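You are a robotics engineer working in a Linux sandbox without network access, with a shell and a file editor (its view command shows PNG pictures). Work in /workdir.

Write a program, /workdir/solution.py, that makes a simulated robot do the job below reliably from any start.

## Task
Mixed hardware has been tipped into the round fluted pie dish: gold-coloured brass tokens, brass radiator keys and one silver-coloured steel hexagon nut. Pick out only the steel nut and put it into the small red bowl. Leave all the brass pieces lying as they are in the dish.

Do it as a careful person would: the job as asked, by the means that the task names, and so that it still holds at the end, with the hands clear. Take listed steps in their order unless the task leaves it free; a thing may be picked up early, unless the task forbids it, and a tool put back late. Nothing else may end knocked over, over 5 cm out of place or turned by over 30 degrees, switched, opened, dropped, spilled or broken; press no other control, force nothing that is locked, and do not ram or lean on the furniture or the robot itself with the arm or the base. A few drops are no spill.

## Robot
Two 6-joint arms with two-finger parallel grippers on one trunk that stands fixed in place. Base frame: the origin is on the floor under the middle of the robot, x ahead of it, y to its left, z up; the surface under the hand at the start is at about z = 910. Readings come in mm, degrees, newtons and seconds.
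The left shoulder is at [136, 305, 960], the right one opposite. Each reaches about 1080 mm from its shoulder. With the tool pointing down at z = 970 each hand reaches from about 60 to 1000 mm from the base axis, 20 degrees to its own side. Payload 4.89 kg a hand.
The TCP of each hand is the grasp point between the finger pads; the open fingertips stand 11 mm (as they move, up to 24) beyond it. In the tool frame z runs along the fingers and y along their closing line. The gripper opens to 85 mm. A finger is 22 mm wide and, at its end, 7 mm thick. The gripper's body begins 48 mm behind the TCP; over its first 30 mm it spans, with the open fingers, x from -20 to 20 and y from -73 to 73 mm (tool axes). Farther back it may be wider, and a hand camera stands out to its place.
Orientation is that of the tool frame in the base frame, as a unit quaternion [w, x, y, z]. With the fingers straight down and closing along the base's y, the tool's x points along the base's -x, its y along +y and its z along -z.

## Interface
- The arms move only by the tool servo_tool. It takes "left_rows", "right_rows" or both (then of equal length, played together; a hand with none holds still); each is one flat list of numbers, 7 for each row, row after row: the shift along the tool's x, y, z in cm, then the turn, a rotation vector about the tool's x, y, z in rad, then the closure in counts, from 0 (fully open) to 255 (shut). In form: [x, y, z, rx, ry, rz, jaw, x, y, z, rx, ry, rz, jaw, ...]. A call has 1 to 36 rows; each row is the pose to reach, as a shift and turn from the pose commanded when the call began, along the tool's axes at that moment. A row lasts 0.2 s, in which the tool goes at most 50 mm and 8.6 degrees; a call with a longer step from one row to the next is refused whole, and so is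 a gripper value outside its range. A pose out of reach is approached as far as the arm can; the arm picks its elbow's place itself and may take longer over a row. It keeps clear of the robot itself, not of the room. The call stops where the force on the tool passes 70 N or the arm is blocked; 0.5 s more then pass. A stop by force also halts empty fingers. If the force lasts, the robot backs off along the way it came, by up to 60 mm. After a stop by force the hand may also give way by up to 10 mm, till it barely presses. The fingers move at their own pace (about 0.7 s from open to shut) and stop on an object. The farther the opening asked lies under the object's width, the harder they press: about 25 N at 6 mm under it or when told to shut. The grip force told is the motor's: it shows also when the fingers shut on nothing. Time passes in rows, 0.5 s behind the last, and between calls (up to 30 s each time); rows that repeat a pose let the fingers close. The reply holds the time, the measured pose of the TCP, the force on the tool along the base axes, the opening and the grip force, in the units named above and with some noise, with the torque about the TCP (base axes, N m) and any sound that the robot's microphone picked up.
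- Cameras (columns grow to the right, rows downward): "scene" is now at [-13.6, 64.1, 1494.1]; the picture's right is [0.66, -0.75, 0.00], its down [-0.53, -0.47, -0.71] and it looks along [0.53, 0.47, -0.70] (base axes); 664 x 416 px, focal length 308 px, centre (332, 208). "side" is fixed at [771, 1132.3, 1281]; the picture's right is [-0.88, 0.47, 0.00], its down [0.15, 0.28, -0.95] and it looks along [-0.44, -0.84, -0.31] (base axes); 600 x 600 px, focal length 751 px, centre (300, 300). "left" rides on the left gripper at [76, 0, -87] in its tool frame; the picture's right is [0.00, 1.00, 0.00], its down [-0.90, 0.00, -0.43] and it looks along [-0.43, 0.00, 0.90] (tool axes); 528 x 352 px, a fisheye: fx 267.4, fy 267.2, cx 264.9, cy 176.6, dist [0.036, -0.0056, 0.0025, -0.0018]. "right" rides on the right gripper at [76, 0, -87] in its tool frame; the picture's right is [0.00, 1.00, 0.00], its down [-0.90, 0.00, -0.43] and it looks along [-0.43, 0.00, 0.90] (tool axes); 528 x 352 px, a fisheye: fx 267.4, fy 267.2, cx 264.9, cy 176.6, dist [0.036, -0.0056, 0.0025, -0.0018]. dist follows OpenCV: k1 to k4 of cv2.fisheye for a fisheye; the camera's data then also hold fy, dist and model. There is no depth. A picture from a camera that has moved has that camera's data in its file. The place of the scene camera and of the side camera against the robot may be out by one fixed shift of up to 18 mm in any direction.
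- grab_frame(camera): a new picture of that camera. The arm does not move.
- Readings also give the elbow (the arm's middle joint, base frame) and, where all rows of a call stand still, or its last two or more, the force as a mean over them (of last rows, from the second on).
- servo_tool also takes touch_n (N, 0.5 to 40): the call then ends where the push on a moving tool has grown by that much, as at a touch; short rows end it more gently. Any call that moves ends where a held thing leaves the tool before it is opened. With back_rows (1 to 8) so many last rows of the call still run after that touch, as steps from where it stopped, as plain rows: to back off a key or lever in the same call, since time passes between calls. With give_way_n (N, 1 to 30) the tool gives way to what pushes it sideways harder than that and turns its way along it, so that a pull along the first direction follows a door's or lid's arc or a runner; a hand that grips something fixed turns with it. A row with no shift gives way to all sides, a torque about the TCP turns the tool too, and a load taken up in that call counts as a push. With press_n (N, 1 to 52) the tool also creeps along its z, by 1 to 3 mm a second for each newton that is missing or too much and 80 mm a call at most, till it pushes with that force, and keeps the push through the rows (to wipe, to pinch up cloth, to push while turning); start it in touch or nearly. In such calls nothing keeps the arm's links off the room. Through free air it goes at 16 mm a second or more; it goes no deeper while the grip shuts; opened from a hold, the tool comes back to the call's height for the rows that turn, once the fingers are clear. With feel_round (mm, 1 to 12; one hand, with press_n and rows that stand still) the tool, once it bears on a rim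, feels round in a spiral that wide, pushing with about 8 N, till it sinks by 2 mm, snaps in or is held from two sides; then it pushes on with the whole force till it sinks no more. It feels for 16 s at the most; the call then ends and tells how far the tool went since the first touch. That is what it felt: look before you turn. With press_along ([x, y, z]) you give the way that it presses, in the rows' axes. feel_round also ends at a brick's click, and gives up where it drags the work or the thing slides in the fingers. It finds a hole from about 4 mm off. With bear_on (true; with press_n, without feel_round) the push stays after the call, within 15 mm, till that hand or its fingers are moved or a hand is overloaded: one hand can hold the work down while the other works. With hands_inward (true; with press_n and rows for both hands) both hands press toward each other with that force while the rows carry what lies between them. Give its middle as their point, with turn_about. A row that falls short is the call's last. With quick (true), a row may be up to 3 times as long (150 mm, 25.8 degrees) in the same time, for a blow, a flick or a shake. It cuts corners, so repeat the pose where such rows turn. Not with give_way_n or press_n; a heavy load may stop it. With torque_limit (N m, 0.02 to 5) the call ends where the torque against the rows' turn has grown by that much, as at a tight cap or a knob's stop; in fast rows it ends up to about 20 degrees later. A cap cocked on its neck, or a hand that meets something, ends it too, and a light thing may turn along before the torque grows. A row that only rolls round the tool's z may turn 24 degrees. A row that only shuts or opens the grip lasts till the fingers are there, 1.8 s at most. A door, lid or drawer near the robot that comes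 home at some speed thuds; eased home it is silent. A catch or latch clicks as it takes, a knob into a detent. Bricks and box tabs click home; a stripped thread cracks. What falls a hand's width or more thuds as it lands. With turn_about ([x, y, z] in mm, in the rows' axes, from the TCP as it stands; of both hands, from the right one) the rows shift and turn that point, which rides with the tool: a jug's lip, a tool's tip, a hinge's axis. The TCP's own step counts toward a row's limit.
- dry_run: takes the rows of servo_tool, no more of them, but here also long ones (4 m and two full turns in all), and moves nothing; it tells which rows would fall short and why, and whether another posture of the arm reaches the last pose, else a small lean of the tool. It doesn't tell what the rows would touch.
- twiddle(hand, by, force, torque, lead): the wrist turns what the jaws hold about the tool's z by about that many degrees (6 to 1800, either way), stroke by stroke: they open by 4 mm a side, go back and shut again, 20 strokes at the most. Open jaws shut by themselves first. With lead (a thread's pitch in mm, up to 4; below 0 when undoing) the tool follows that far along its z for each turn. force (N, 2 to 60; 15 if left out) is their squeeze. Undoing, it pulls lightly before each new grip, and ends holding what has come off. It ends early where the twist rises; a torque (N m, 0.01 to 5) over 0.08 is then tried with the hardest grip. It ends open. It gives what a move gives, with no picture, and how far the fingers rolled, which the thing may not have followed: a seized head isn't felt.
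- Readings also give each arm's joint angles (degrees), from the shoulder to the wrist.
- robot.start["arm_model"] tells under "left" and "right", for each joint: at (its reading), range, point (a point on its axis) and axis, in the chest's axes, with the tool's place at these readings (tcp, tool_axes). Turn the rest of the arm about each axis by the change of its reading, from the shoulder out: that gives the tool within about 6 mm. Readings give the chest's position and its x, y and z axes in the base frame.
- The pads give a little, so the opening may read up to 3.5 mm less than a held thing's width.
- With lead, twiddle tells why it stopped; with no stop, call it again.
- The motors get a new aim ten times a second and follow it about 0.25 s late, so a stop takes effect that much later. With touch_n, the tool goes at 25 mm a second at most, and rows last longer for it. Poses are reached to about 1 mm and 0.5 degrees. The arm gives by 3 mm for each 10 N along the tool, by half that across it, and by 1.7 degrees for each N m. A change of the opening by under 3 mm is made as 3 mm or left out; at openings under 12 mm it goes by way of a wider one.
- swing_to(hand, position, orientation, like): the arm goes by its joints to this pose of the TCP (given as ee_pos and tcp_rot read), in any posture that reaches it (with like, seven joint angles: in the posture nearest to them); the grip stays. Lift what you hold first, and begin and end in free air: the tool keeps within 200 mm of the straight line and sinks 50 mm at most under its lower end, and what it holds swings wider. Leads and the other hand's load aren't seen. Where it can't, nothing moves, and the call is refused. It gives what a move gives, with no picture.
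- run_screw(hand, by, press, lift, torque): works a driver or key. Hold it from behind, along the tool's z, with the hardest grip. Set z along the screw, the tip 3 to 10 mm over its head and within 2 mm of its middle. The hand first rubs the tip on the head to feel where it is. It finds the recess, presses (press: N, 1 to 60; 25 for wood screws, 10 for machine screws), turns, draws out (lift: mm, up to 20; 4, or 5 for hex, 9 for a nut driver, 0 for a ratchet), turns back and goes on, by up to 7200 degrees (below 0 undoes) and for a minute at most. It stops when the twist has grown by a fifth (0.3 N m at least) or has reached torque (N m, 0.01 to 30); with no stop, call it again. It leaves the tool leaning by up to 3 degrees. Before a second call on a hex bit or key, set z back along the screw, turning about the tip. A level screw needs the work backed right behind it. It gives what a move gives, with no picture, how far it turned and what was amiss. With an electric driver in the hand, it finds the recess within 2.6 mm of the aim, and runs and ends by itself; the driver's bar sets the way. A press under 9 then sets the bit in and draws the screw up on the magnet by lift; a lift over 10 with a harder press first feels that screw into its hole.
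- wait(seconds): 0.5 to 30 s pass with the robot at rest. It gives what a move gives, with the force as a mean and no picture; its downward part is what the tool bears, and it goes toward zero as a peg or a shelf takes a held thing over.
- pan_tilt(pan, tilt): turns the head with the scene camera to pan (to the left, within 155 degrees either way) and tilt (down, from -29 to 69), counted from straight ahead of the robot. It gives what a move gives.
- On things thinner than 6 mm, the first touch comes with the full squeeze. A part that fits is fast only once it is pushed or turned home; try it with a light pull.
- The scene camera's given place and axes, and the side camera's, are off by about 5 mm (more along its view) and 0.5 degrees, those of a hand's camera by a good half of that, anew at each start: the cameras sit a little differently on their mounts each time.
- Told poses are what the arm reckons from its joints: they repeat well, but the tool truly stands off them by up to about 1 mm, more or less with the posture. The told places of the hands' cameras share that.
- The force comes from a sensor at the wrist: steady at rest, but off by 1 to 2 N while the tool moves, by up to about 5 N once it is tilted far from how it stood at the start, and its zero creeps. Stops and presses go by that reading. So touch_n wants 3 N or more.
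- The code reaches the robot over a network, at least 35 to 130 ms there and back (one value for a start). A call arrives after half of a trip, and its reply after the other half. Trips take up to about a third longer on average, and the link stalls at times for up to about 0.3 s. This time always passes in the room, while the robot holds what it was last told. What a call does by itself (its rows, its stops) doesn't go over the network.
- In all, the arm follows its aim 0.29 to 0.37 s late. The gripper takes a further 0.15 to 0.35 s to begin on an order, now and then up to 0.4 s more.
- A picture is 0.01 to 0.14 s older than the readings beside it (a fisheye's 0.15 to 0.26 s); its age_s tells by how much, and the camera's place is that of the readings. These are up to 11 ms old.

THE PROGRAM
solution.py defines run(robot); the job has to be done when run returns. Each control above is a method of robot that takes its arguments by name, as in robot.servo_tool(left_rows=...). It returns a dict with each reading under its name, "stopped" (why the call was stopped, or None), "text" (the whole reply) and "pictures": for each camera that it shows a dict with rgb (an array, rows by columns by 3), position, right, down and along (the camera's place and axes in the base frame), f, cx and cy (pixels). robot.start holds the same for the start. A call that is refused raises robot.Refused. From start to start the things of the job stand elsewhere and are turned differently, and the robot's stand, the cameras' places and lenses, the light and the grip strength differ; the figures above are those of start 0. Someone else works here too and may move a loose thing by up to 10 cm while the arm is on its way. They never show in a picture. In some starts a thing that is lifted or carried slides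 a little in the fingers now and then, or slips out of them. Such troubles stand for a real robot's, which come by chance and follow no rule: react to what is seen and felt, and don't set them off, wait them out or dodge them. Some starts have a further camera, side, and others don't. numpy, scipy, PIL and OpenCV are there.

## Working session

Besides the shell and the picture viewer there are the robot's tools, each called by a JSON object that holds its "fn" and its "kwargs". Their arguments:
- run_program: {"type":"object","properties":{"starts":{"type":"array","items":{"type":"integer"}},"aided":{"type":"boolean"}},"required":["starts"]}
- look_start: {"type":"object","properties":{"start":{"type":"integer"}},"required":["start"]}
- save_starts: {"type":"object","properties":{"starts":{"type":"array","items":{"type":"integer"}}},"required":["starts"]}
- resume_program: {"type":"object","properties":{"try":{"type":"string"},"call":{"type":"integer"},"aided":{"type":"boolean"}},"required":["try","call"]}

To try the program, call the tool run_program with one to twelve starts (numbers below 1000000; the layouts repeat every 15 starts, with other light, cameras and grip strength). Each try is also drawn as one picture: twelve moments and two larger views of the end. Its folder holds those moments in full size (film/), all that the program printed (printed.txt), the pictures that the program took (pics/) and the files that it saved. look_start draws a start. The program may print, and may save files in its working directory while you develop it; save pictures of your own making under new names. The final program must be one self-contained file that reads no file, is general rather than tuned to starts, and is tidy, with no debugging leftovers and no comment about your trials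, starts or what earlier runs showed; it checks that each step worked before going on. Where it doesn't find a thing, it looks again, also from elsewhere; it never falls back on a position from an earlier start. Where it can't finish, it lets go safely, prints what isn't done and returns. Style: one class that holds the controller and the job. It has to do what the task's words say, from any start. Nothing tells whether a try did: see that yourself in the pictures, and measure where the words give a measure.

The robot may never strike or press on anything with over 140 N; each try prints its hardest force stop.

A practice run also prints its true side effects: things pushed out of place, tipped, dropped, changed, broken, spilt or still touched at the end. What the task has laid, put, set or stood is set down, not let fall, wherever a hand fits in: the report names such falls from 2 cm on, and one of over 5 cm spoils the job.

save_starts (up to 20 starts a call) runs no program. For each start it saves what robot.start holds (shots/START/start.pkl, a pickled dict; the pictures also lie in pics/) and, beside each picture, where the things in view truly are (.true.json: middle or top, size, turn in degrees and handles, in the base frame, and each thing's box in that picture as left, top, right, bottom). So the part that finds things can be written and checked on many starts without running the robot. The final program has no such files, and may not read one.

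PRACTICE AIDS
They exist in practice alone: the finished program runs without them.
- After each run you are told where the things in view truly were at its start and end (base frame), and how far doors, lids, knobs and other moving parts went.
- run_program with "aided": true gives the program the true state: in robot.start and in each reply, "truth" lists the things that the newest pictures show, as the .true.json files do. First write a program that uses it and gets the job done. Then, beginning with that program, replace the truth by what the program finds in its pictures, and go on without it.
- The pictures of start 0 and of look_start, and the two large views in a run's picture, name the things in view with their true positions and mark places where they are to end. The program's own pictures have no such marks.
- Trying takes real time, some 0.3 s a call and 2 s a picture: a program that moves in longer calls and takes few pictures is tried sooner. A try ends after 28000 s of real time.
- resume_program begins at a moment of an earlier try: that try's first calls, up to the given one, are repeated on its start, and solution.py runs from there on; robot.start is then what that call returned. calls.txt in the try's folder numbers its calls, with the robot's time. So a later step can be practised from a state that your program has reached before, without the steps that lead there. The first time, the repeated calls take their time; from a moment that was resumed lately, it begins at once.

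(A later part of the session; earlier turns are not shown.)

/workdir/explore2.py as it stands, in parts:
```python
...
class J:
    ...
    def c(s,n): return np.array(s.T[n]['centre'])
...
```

View /workdir/s.png

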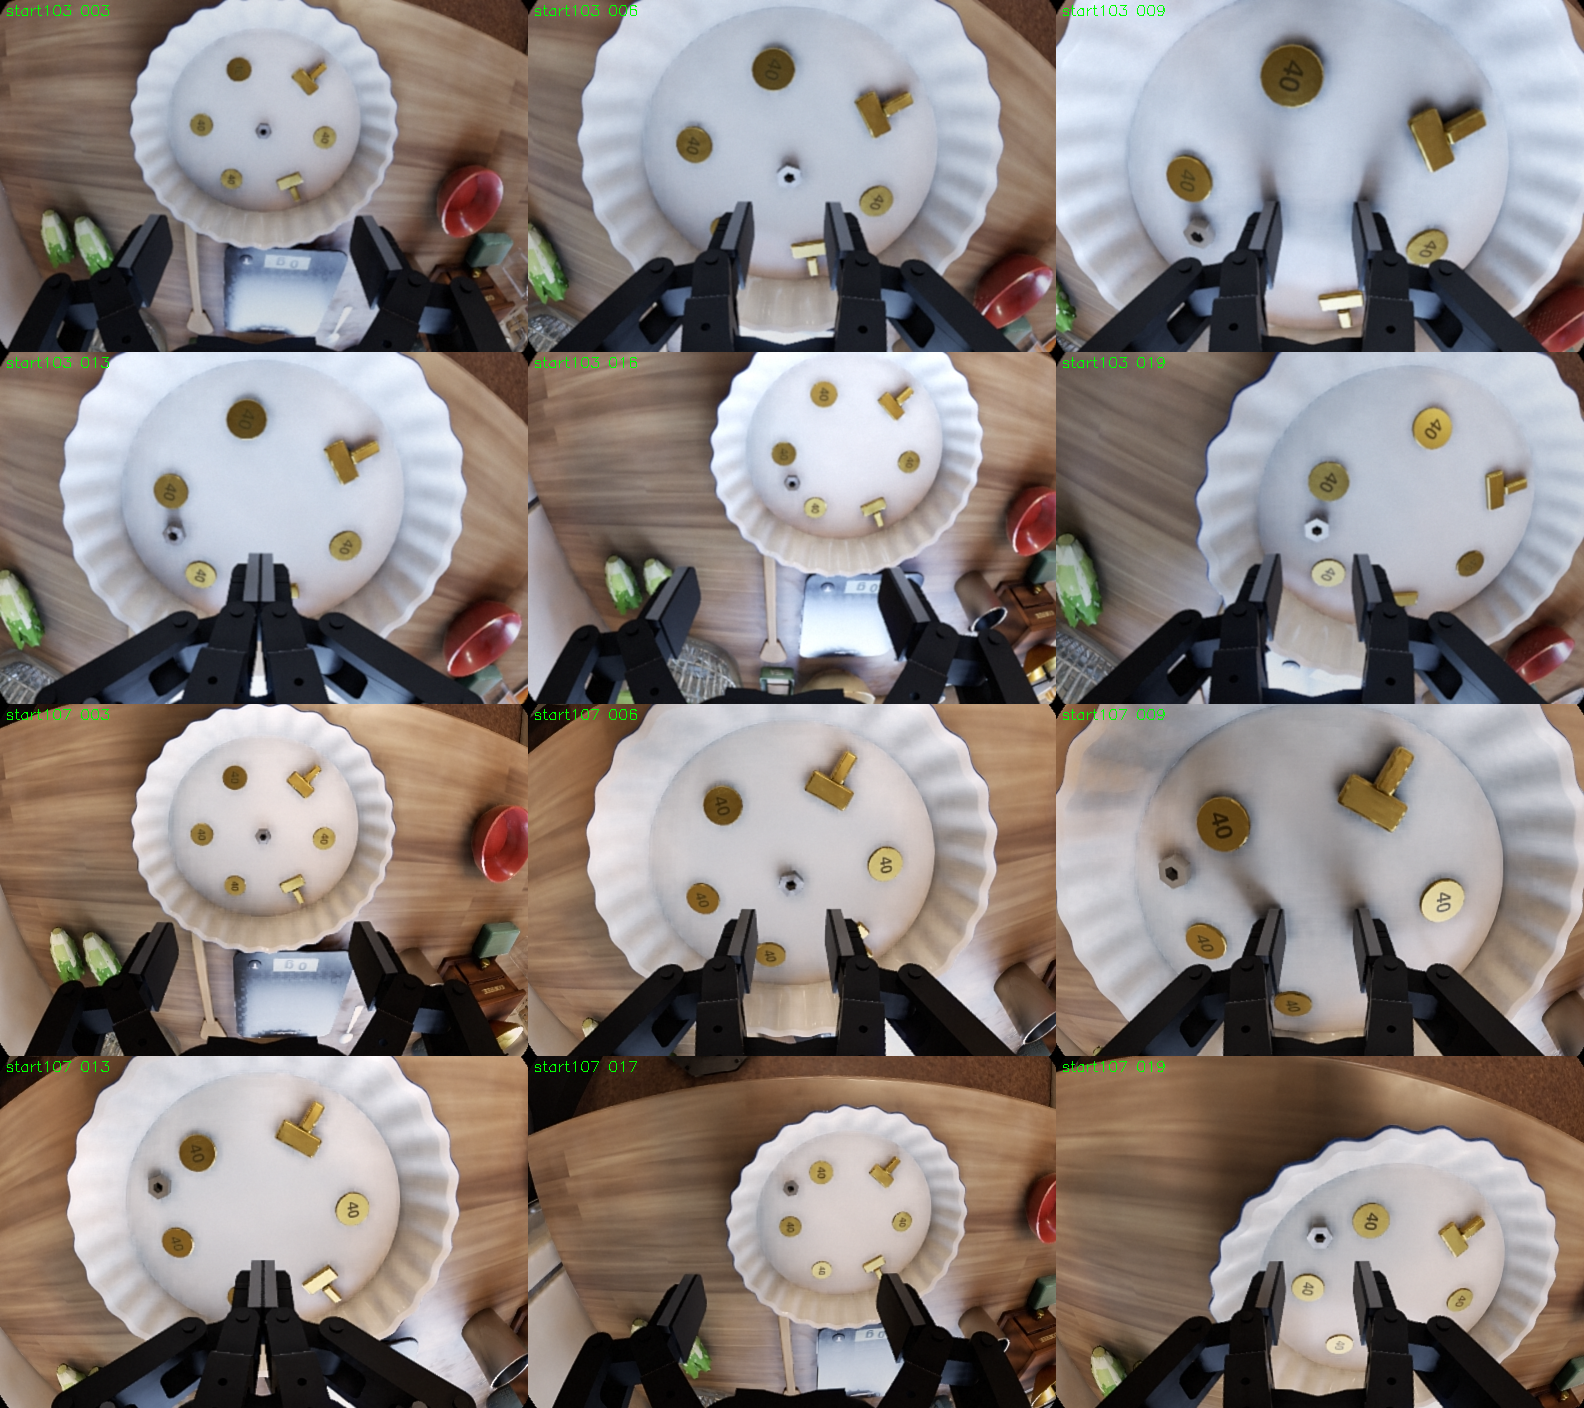

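```bash
cd /workdir; cat > geo.py <<'E'
import pickle,cv2,numpy as np,glob
from scipy.spatial.transform import Rotation as Rot
def project(pic,P):
    d=P-pic['position'];x,y,z=d@pic['right'],d@pic['down'],d@pic['along']
    if pic.get('model')=='fisheye':
        r=np.hypot(x,y)+1e-9;t=np.arctan2(r,z);k=pic['dist']
        s=t*(1+k[0]*t**2+k[1]*t**4+k[2]*t**6+k[3]*t**8)/r
    else: s=1/z
    return pic['cx']+pic['f']*x*s,pic['cy']+pic.get('fy',pic['f'])*y*s
def top(pic,c,half,z,res):
    g=np.arange(-half,half+res/2,res);X,Y=np.meshgrid(c[0]+g,c[1]+g,indexing='ij')
    u,v=project(pic,np.dstack([X,Y,X*0+z]))
    return cv2.remap(pic['rgb'],u.astype('f4'),v.astype('f4'),cv2.INTER_CUBIC)
if __name__=='__main__':
    L=pickle.load(open('runs/003_start102/log.pkl','rb'))
    e=L[0];c=e['truth']['pie dish']['centre']
    a=top(e['pic'],c,150,955,.5);b=top(e['pic'],c,150,917,.5)
    for r in (120,127):cv2.circle(a,(300,300),2*r,(255,0,0),1)
    for r in (80,90,100):cv2.circle(b,(300,300),2*r,(255,0,0),1)
    e=L[-1];c=e['truth']['dip bowl']['centre']
    d=top(e['pic'],c,75,951,.25);f=top(e['pic'],c,75,914,.25)
    for r in (50,):cv2.circle(d,(300,300),4*r,(0,255,0),1)
    for r in (20,30):cv2.circle(f,(300,300),4*r,(0,255,0),1)
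    s1=cv2.imread('runs/002_start10/pics/026_side.png')[:,:,::-1];s2=cv2.imread('runs/002_start10/pics/036_side.png')[:,:,::-1]
    s1=cv2.resize(s1,(601,601));s2=cv2.resize(s2,(601,601))
    cv2.imwrite('s.png',np.vstack([np.hstack([a,b,s1]),np.hstack([d,f,s2])])[:,:,::-1])
E
python geo.py
```

```text
(no output)
```

View /workdir/s.png

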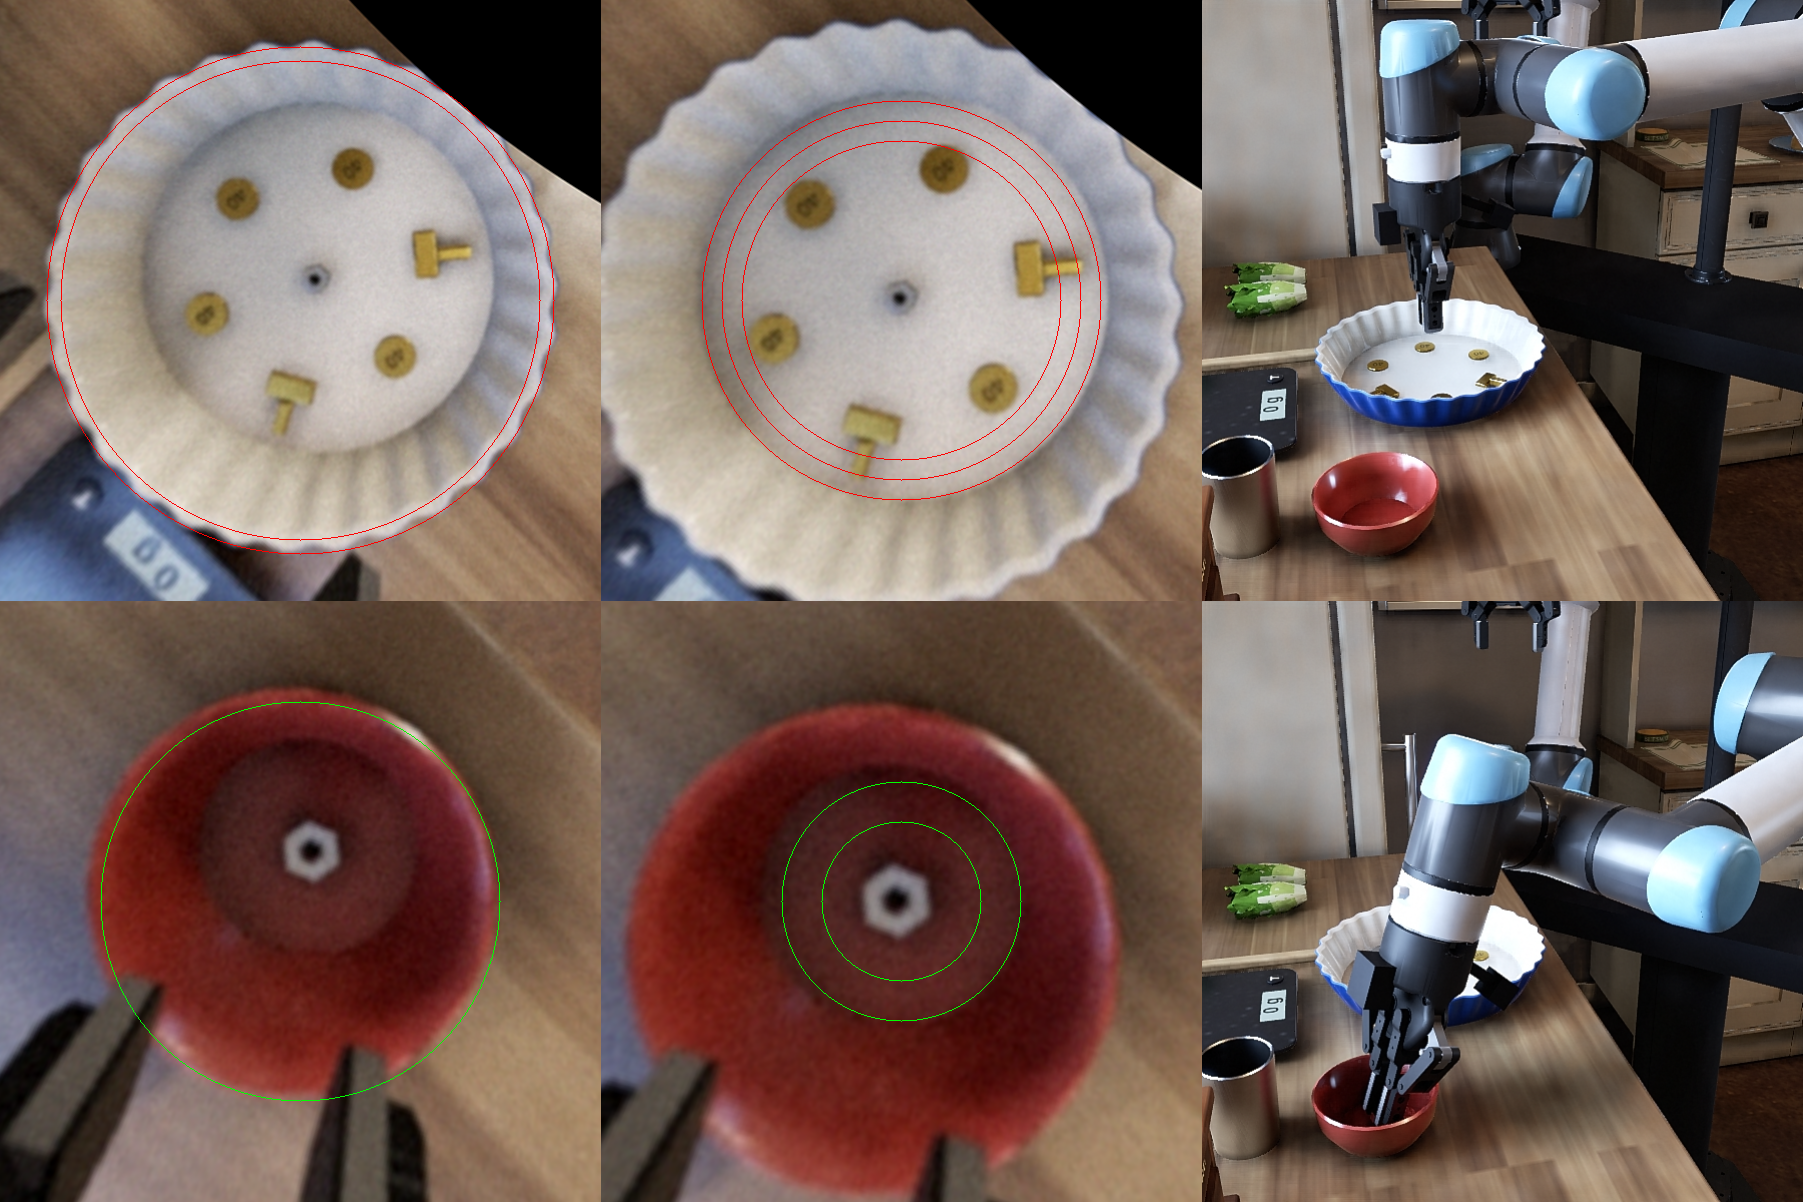

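```bash
cd /workdir; cat > vis.py <<'E'
import cv2, numpy as np
from geo import project
TOP=910.
def top_view(pic,centre,half,z,step):
    g=np.arange(-half,half+step/2,step)
    x,y=np.meshgrid(centre[0]+g,centre[1]+g,indexing='ij')
    P=np.dstack([x,y,np.full_like(x,z)])
    u,v=project(pic,P)
    h,w=pic['rgb'].shape[:2]
    seen=(u>1)&(u<w-2)&(v>1)&(v<h-2)&((P-pic['position'])@pic['along']>0)
    rgb=cv2.remap(pic['rgb'],u.astype('f4'),v.astype('f4'),cv2.INTER_CUBIC).astype('f4')
    return rgb,seen,P[...,:2]
def ring(im,r,n):
    out=[]
    for a in np.arange(n)*2*np.pi/n:
        M=np.array([[1,0,-r*np.sin(a)],[0,1,-r*np.cos(a)]])
        out.append(cv2.warpAffine(im,M,im.shape[1::-1]))
    return np.array(out)
def blur(im,s): return cv2.GaussianBlur(im,(0,0),s)
def nut_maps(pic,centre,half,z):
    st=.5
    rgb,seen,xy=top_view(pic,centre,half,z,st)
    grey=blur(rgb.mean(2),0.7/st)+10
    face=ring(grey,5.5/st,12)
    hole=blur(rgb.mean(2),1.2/st)+10
    m=face.mean(0)
    depth=(face.min(0)-hole)/(m+1)
    even=face.std(0)/(m+1)
    col=ring(blur(rgb,.7/st),5.5/st,12).mean(0)
    tint=(col.max(2)-col.min(2))/(col.max(2)+10)
    return depth,even,tint,m,xy,seen,rgb
E
cat > t1.py <<'E'
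from vis import *
import pickle,glob
from scipy.spatial.transform import Rotation as Rot
crops=[]
for f in sorted(glob.glob('runs/003*/log.pkl')):
    for e in pickle.load(open(f,'rb')):
        if e['tag'] not in('over180','over70','touch','after','lift'):continue
        c=np.array(e['truth']['hex nut']['centre'])
        depth,even,tint,m,xy,seen,rgb=nut_maps(e['pic'],c,20,c[2]+3.5)
        s=depth.copy(); s[np.linalg.norm(xy-c[:2],axis=2)>7]=-1
        i=np.unravel_index(s.argmax(),s.shape)
        q=e['st']['left_tcp_rot'];R=Rot.from_quat([*q[1:],q[0]]).as_matrix()
        d=R.T@np.r_[xy[i]-c[:2],0]
        if e['tag'] in('over180','over70','touch'):print(f[14:17],e['tag'],d[:2].round(1),'depth %.2f even %.2f tint %.2f m %.0f'%(depth[i],even[i],tint[i],m[i]))
        crops.append(cv2.resize(rgb.clip(0,255).astype('u1'),(120,120)))
while len(crops)%15:crops.append(crops[0]*0)
cv2.imwrite('s.png',np.vstack([np.hstack(crops[i:i+15]) for i in range(0,len(crops),15)])[:,:,::-1])
E
python t1.py
```

```text
100 over180 [ 2.2 -3.7] depth 0.69 even 0.07 tint 0.04 m 208
100 over70 [ 2.3 -3.6] depth 0.80 even 0.02 tint 0.05 m 254
100 touch [ 1.9 -3.3] depth 0.77 even 0.00 tint 0.00 m 263
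101 over180 [ 2.2 -1.3] depth 0.64 even 0.02 tint 0.12 m 129
101 over70 [ 1.2 -1.7] depth 0.69 even 0.07 tint 0.03 m 133
101 touch [-1.  -1.5] depth 0.65 even 0.05 tint 0.05 m 137
102 over180 [ 2.3 -1.2] depth 0.66 even 0.03 tint 0.04 m 145
102 over70 [ 1.9 -0.9] depth 0.71 even 0.02 tint 0.15 m 183
102 touch [ 1.5 -0.6] depth 0.77 even 0.02 tint 0.13 m 239
103 over180 [ 2.4 -2.6] depth 0.60 even 0.09 tint 0.16 m 146
103 over70 [ 2.7 -3.6] depth 0.78 even 0.02 tint 0.14 m 211
103 touch [ 2.3 -3.3] depth 0.68 even 0.07 tint 0.04 m 149
103 over180 [ 1.5 -2.8] depth 0.64 even 0.09 tint 0.10 m 163
103 over70 [ 2.8 -2.9] depth 0.79 even 0.01 tint 0.12 m 216
103 touch [ 2.2 -3.2] depth 0.77 even 0.01 tint 0.06 m 249
104 over180 [0. 0.] depth 0.67 even 0.05 tint 0.18 m 170
104 over70 [ 0.3 -0.6] depth 0.76 even 0.03 tint 0.19 m 210
104 touch [ 0.9 -0.3] depth 0.76 even 0.02 tint 0.13 m 230
105 over180 [ 1.  -0.5] depth 0.61 even 0.04 tint 0.06 m 113
105 over70 [1.2 0.7] depth 0.67 even 0.05 tint 0.07 m 141
105 touch [2.3 0.9] depth 0.61 even 0.07 tint 0.12 m 168
106 over180 [ 1.5 -0.6] depth 0.67 even 0.05 tint 0.03 m 200
106 over70 [ 1.9 -0.9] depth 0.79 even 0.02 tint 0.02 m 258
106 touch [ 1.9 -0.9] depth 0.75 even 0.00 tint 0.00 m 263
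107 over180 [ 1.2 -3.1] depth 0.66 even 0.15 tint 0.04 m 149
107 over70 [ 1.5 -3.2] depth 0.56 even 0.09 tint 0.06 m 174
107 touch [-0.3  0.4] depth 0.68 even 0.01 tint 0.15 m 132
107 over180 [ 1.7 -2.6] depth 0.67 even 0.05 tint 0.12 m 116
107 over70 [ 1.4 -2.3] depth 0.76 even 0.05 tint 0.06 m 199
107 touch [ 2.  -1.5] depth 0.78 even 0.02 tint 0.02 m 258
108 over180 [ 2.1 -0.6] depth 0.50 even 0.06 tint 0.08 m 121
108 over70 [ 3.9 -0.3] depth 0.68 even 0.06 tint 0.10 m 178
108 touch [ 3.8 -1.1] depth 0.69 even 0.06 tint 0.10 m 213
109 over180 [-1.8 -0.4] depth 0.70 even 0.06 tint 0.07 m 135
109 over70 [-2.5 -1.5] depth 0.79 even 0.02 tint 0.01 m 258
109 touch [-2.7 -2. ] depth 0.69 even 0.00 tint 0.01 m 263
110 over180 [-1.5  1.3] depth 0.49 even 0.05 tint 0.08 m 127
110 over70 [-0.2  1.6] depth 0.75 even 0.03 tint 0.03 m 145
110 touch [0.4 2. ] depth 0.73 even 0.03 tint 0.10 m 161
111 over180 [ 4.4 -1. ] depth 0.68 even 0.12 tint 0.03 m 141
111 over70 [ 4.  -0.5] depth 0.73 even 0.07 tint 0.05 m 166
111 touch [ 3.1 -0.9] depth 0.73 even 0.07 tint 0.05 m 176
```

View /workdir/s.png

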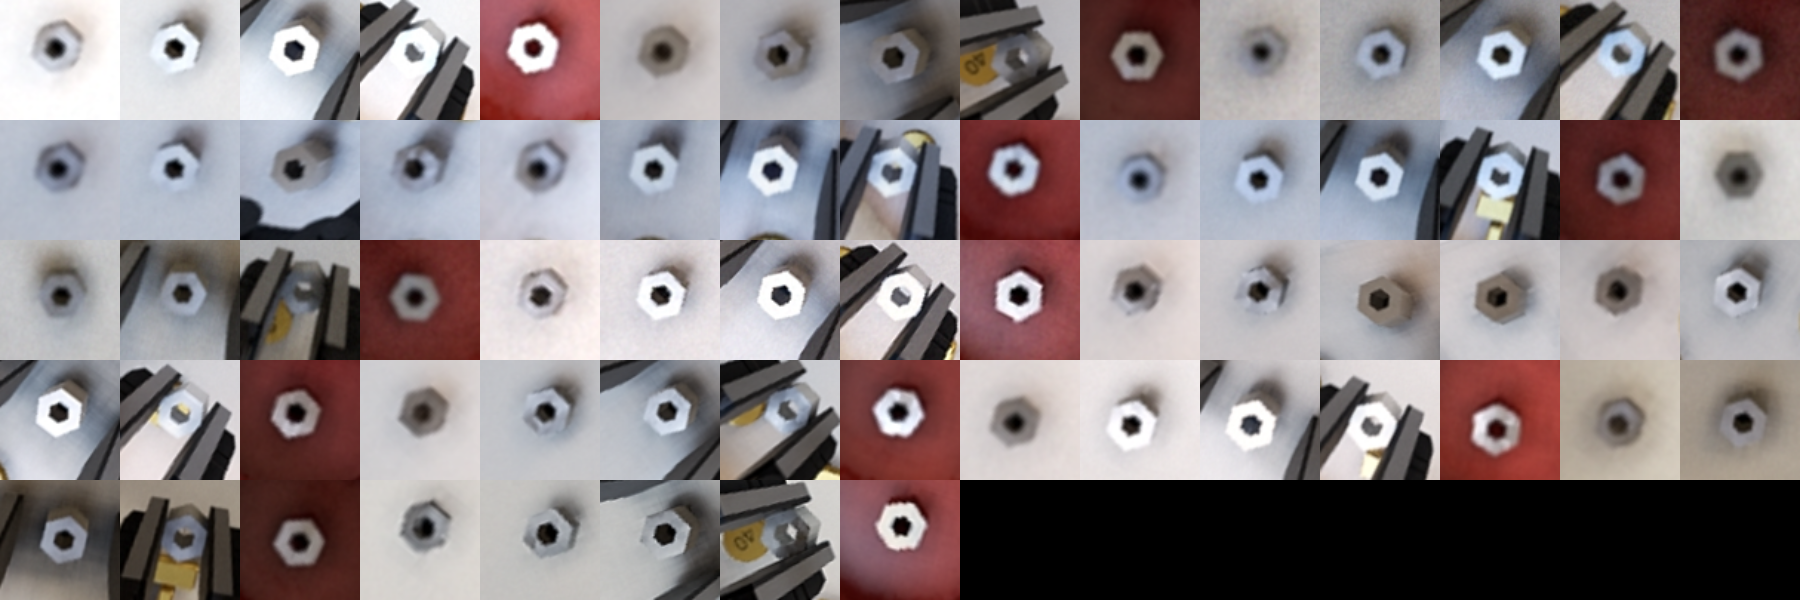

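```bash
cd /workdir; cat > t2.py <<'E'
from vis import *
import pickle,glob
from scipy.spatial.transform import Rotation as Rot
crops=[]
for f in sorted(glob.glob('runs/003*/log.pkl'))[:12]:
    e=[e for e in pickle.load(open(f,'rb')) if e['tag']=='over70'][0]
    q=e['st']['left_tcp_rot'];R=Rot.from_quat([*q[1:],q[0]]).as_matrix();p=np.array(e['st']['left_ee_pos']);w=e['st']['left_opening']/2
    pic=e['pic'];print(f[14:17],(R.T@(pic['position']-p)).round(1),w*2)
    im=cv2.resize(pic['rgb'][185:285,195:335],None,fx=4,fy=4,interpolation=cv2.INTER_CUBIC)
    for s in(-1,1):
        P=np.array([[11,s*(w+6.5),0],[11,s*(w+6.5),23.4],[11,s*w,23.4],[11,s*w,0],[11,s*w,23.4],[-11,s*w,23.4],[-11,s*w,0]])@R.T+p
        u,v=project(pic,P)
        cv2.polylines(im,[np.c_[(u-195+.5)*4,(v-185+.5)*4].astype('i4')],False,(255,0,0),1)
    crops.append(im)
cv2.imwrite('s.png',np.vstack([np.hstack(crops[i:i+3]) for i in range(0,len(crops),3)])[:,:,::-1])
E
python t2.py
```

```text
100 [ 76.4  -0.8 -86.5] 35.7
101 [ 75.7   0.1 -86.9] 35.2
102 [ 76.2   0.5 -86.8] 35.7
103 [ 76.6  -0.6 -86.6] 34.6
104 [ 76.4  -0.4 -87. ] 34.7
105 [ 75.5   0.2 -86.6] 35.6
106 [ 76.2  -0.  -86.8] 35.3
107 [ 77.   -0.6 -86.6] 35.1
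108 [ 77.    0.1 -86.7] 35.1
109 [ 76.4   0.5 -87. ] 35.7
110 [ 76.9   0.2 -86.9] 34.8
111 [ 75.6  -0.4 -87. ] 35.3
```

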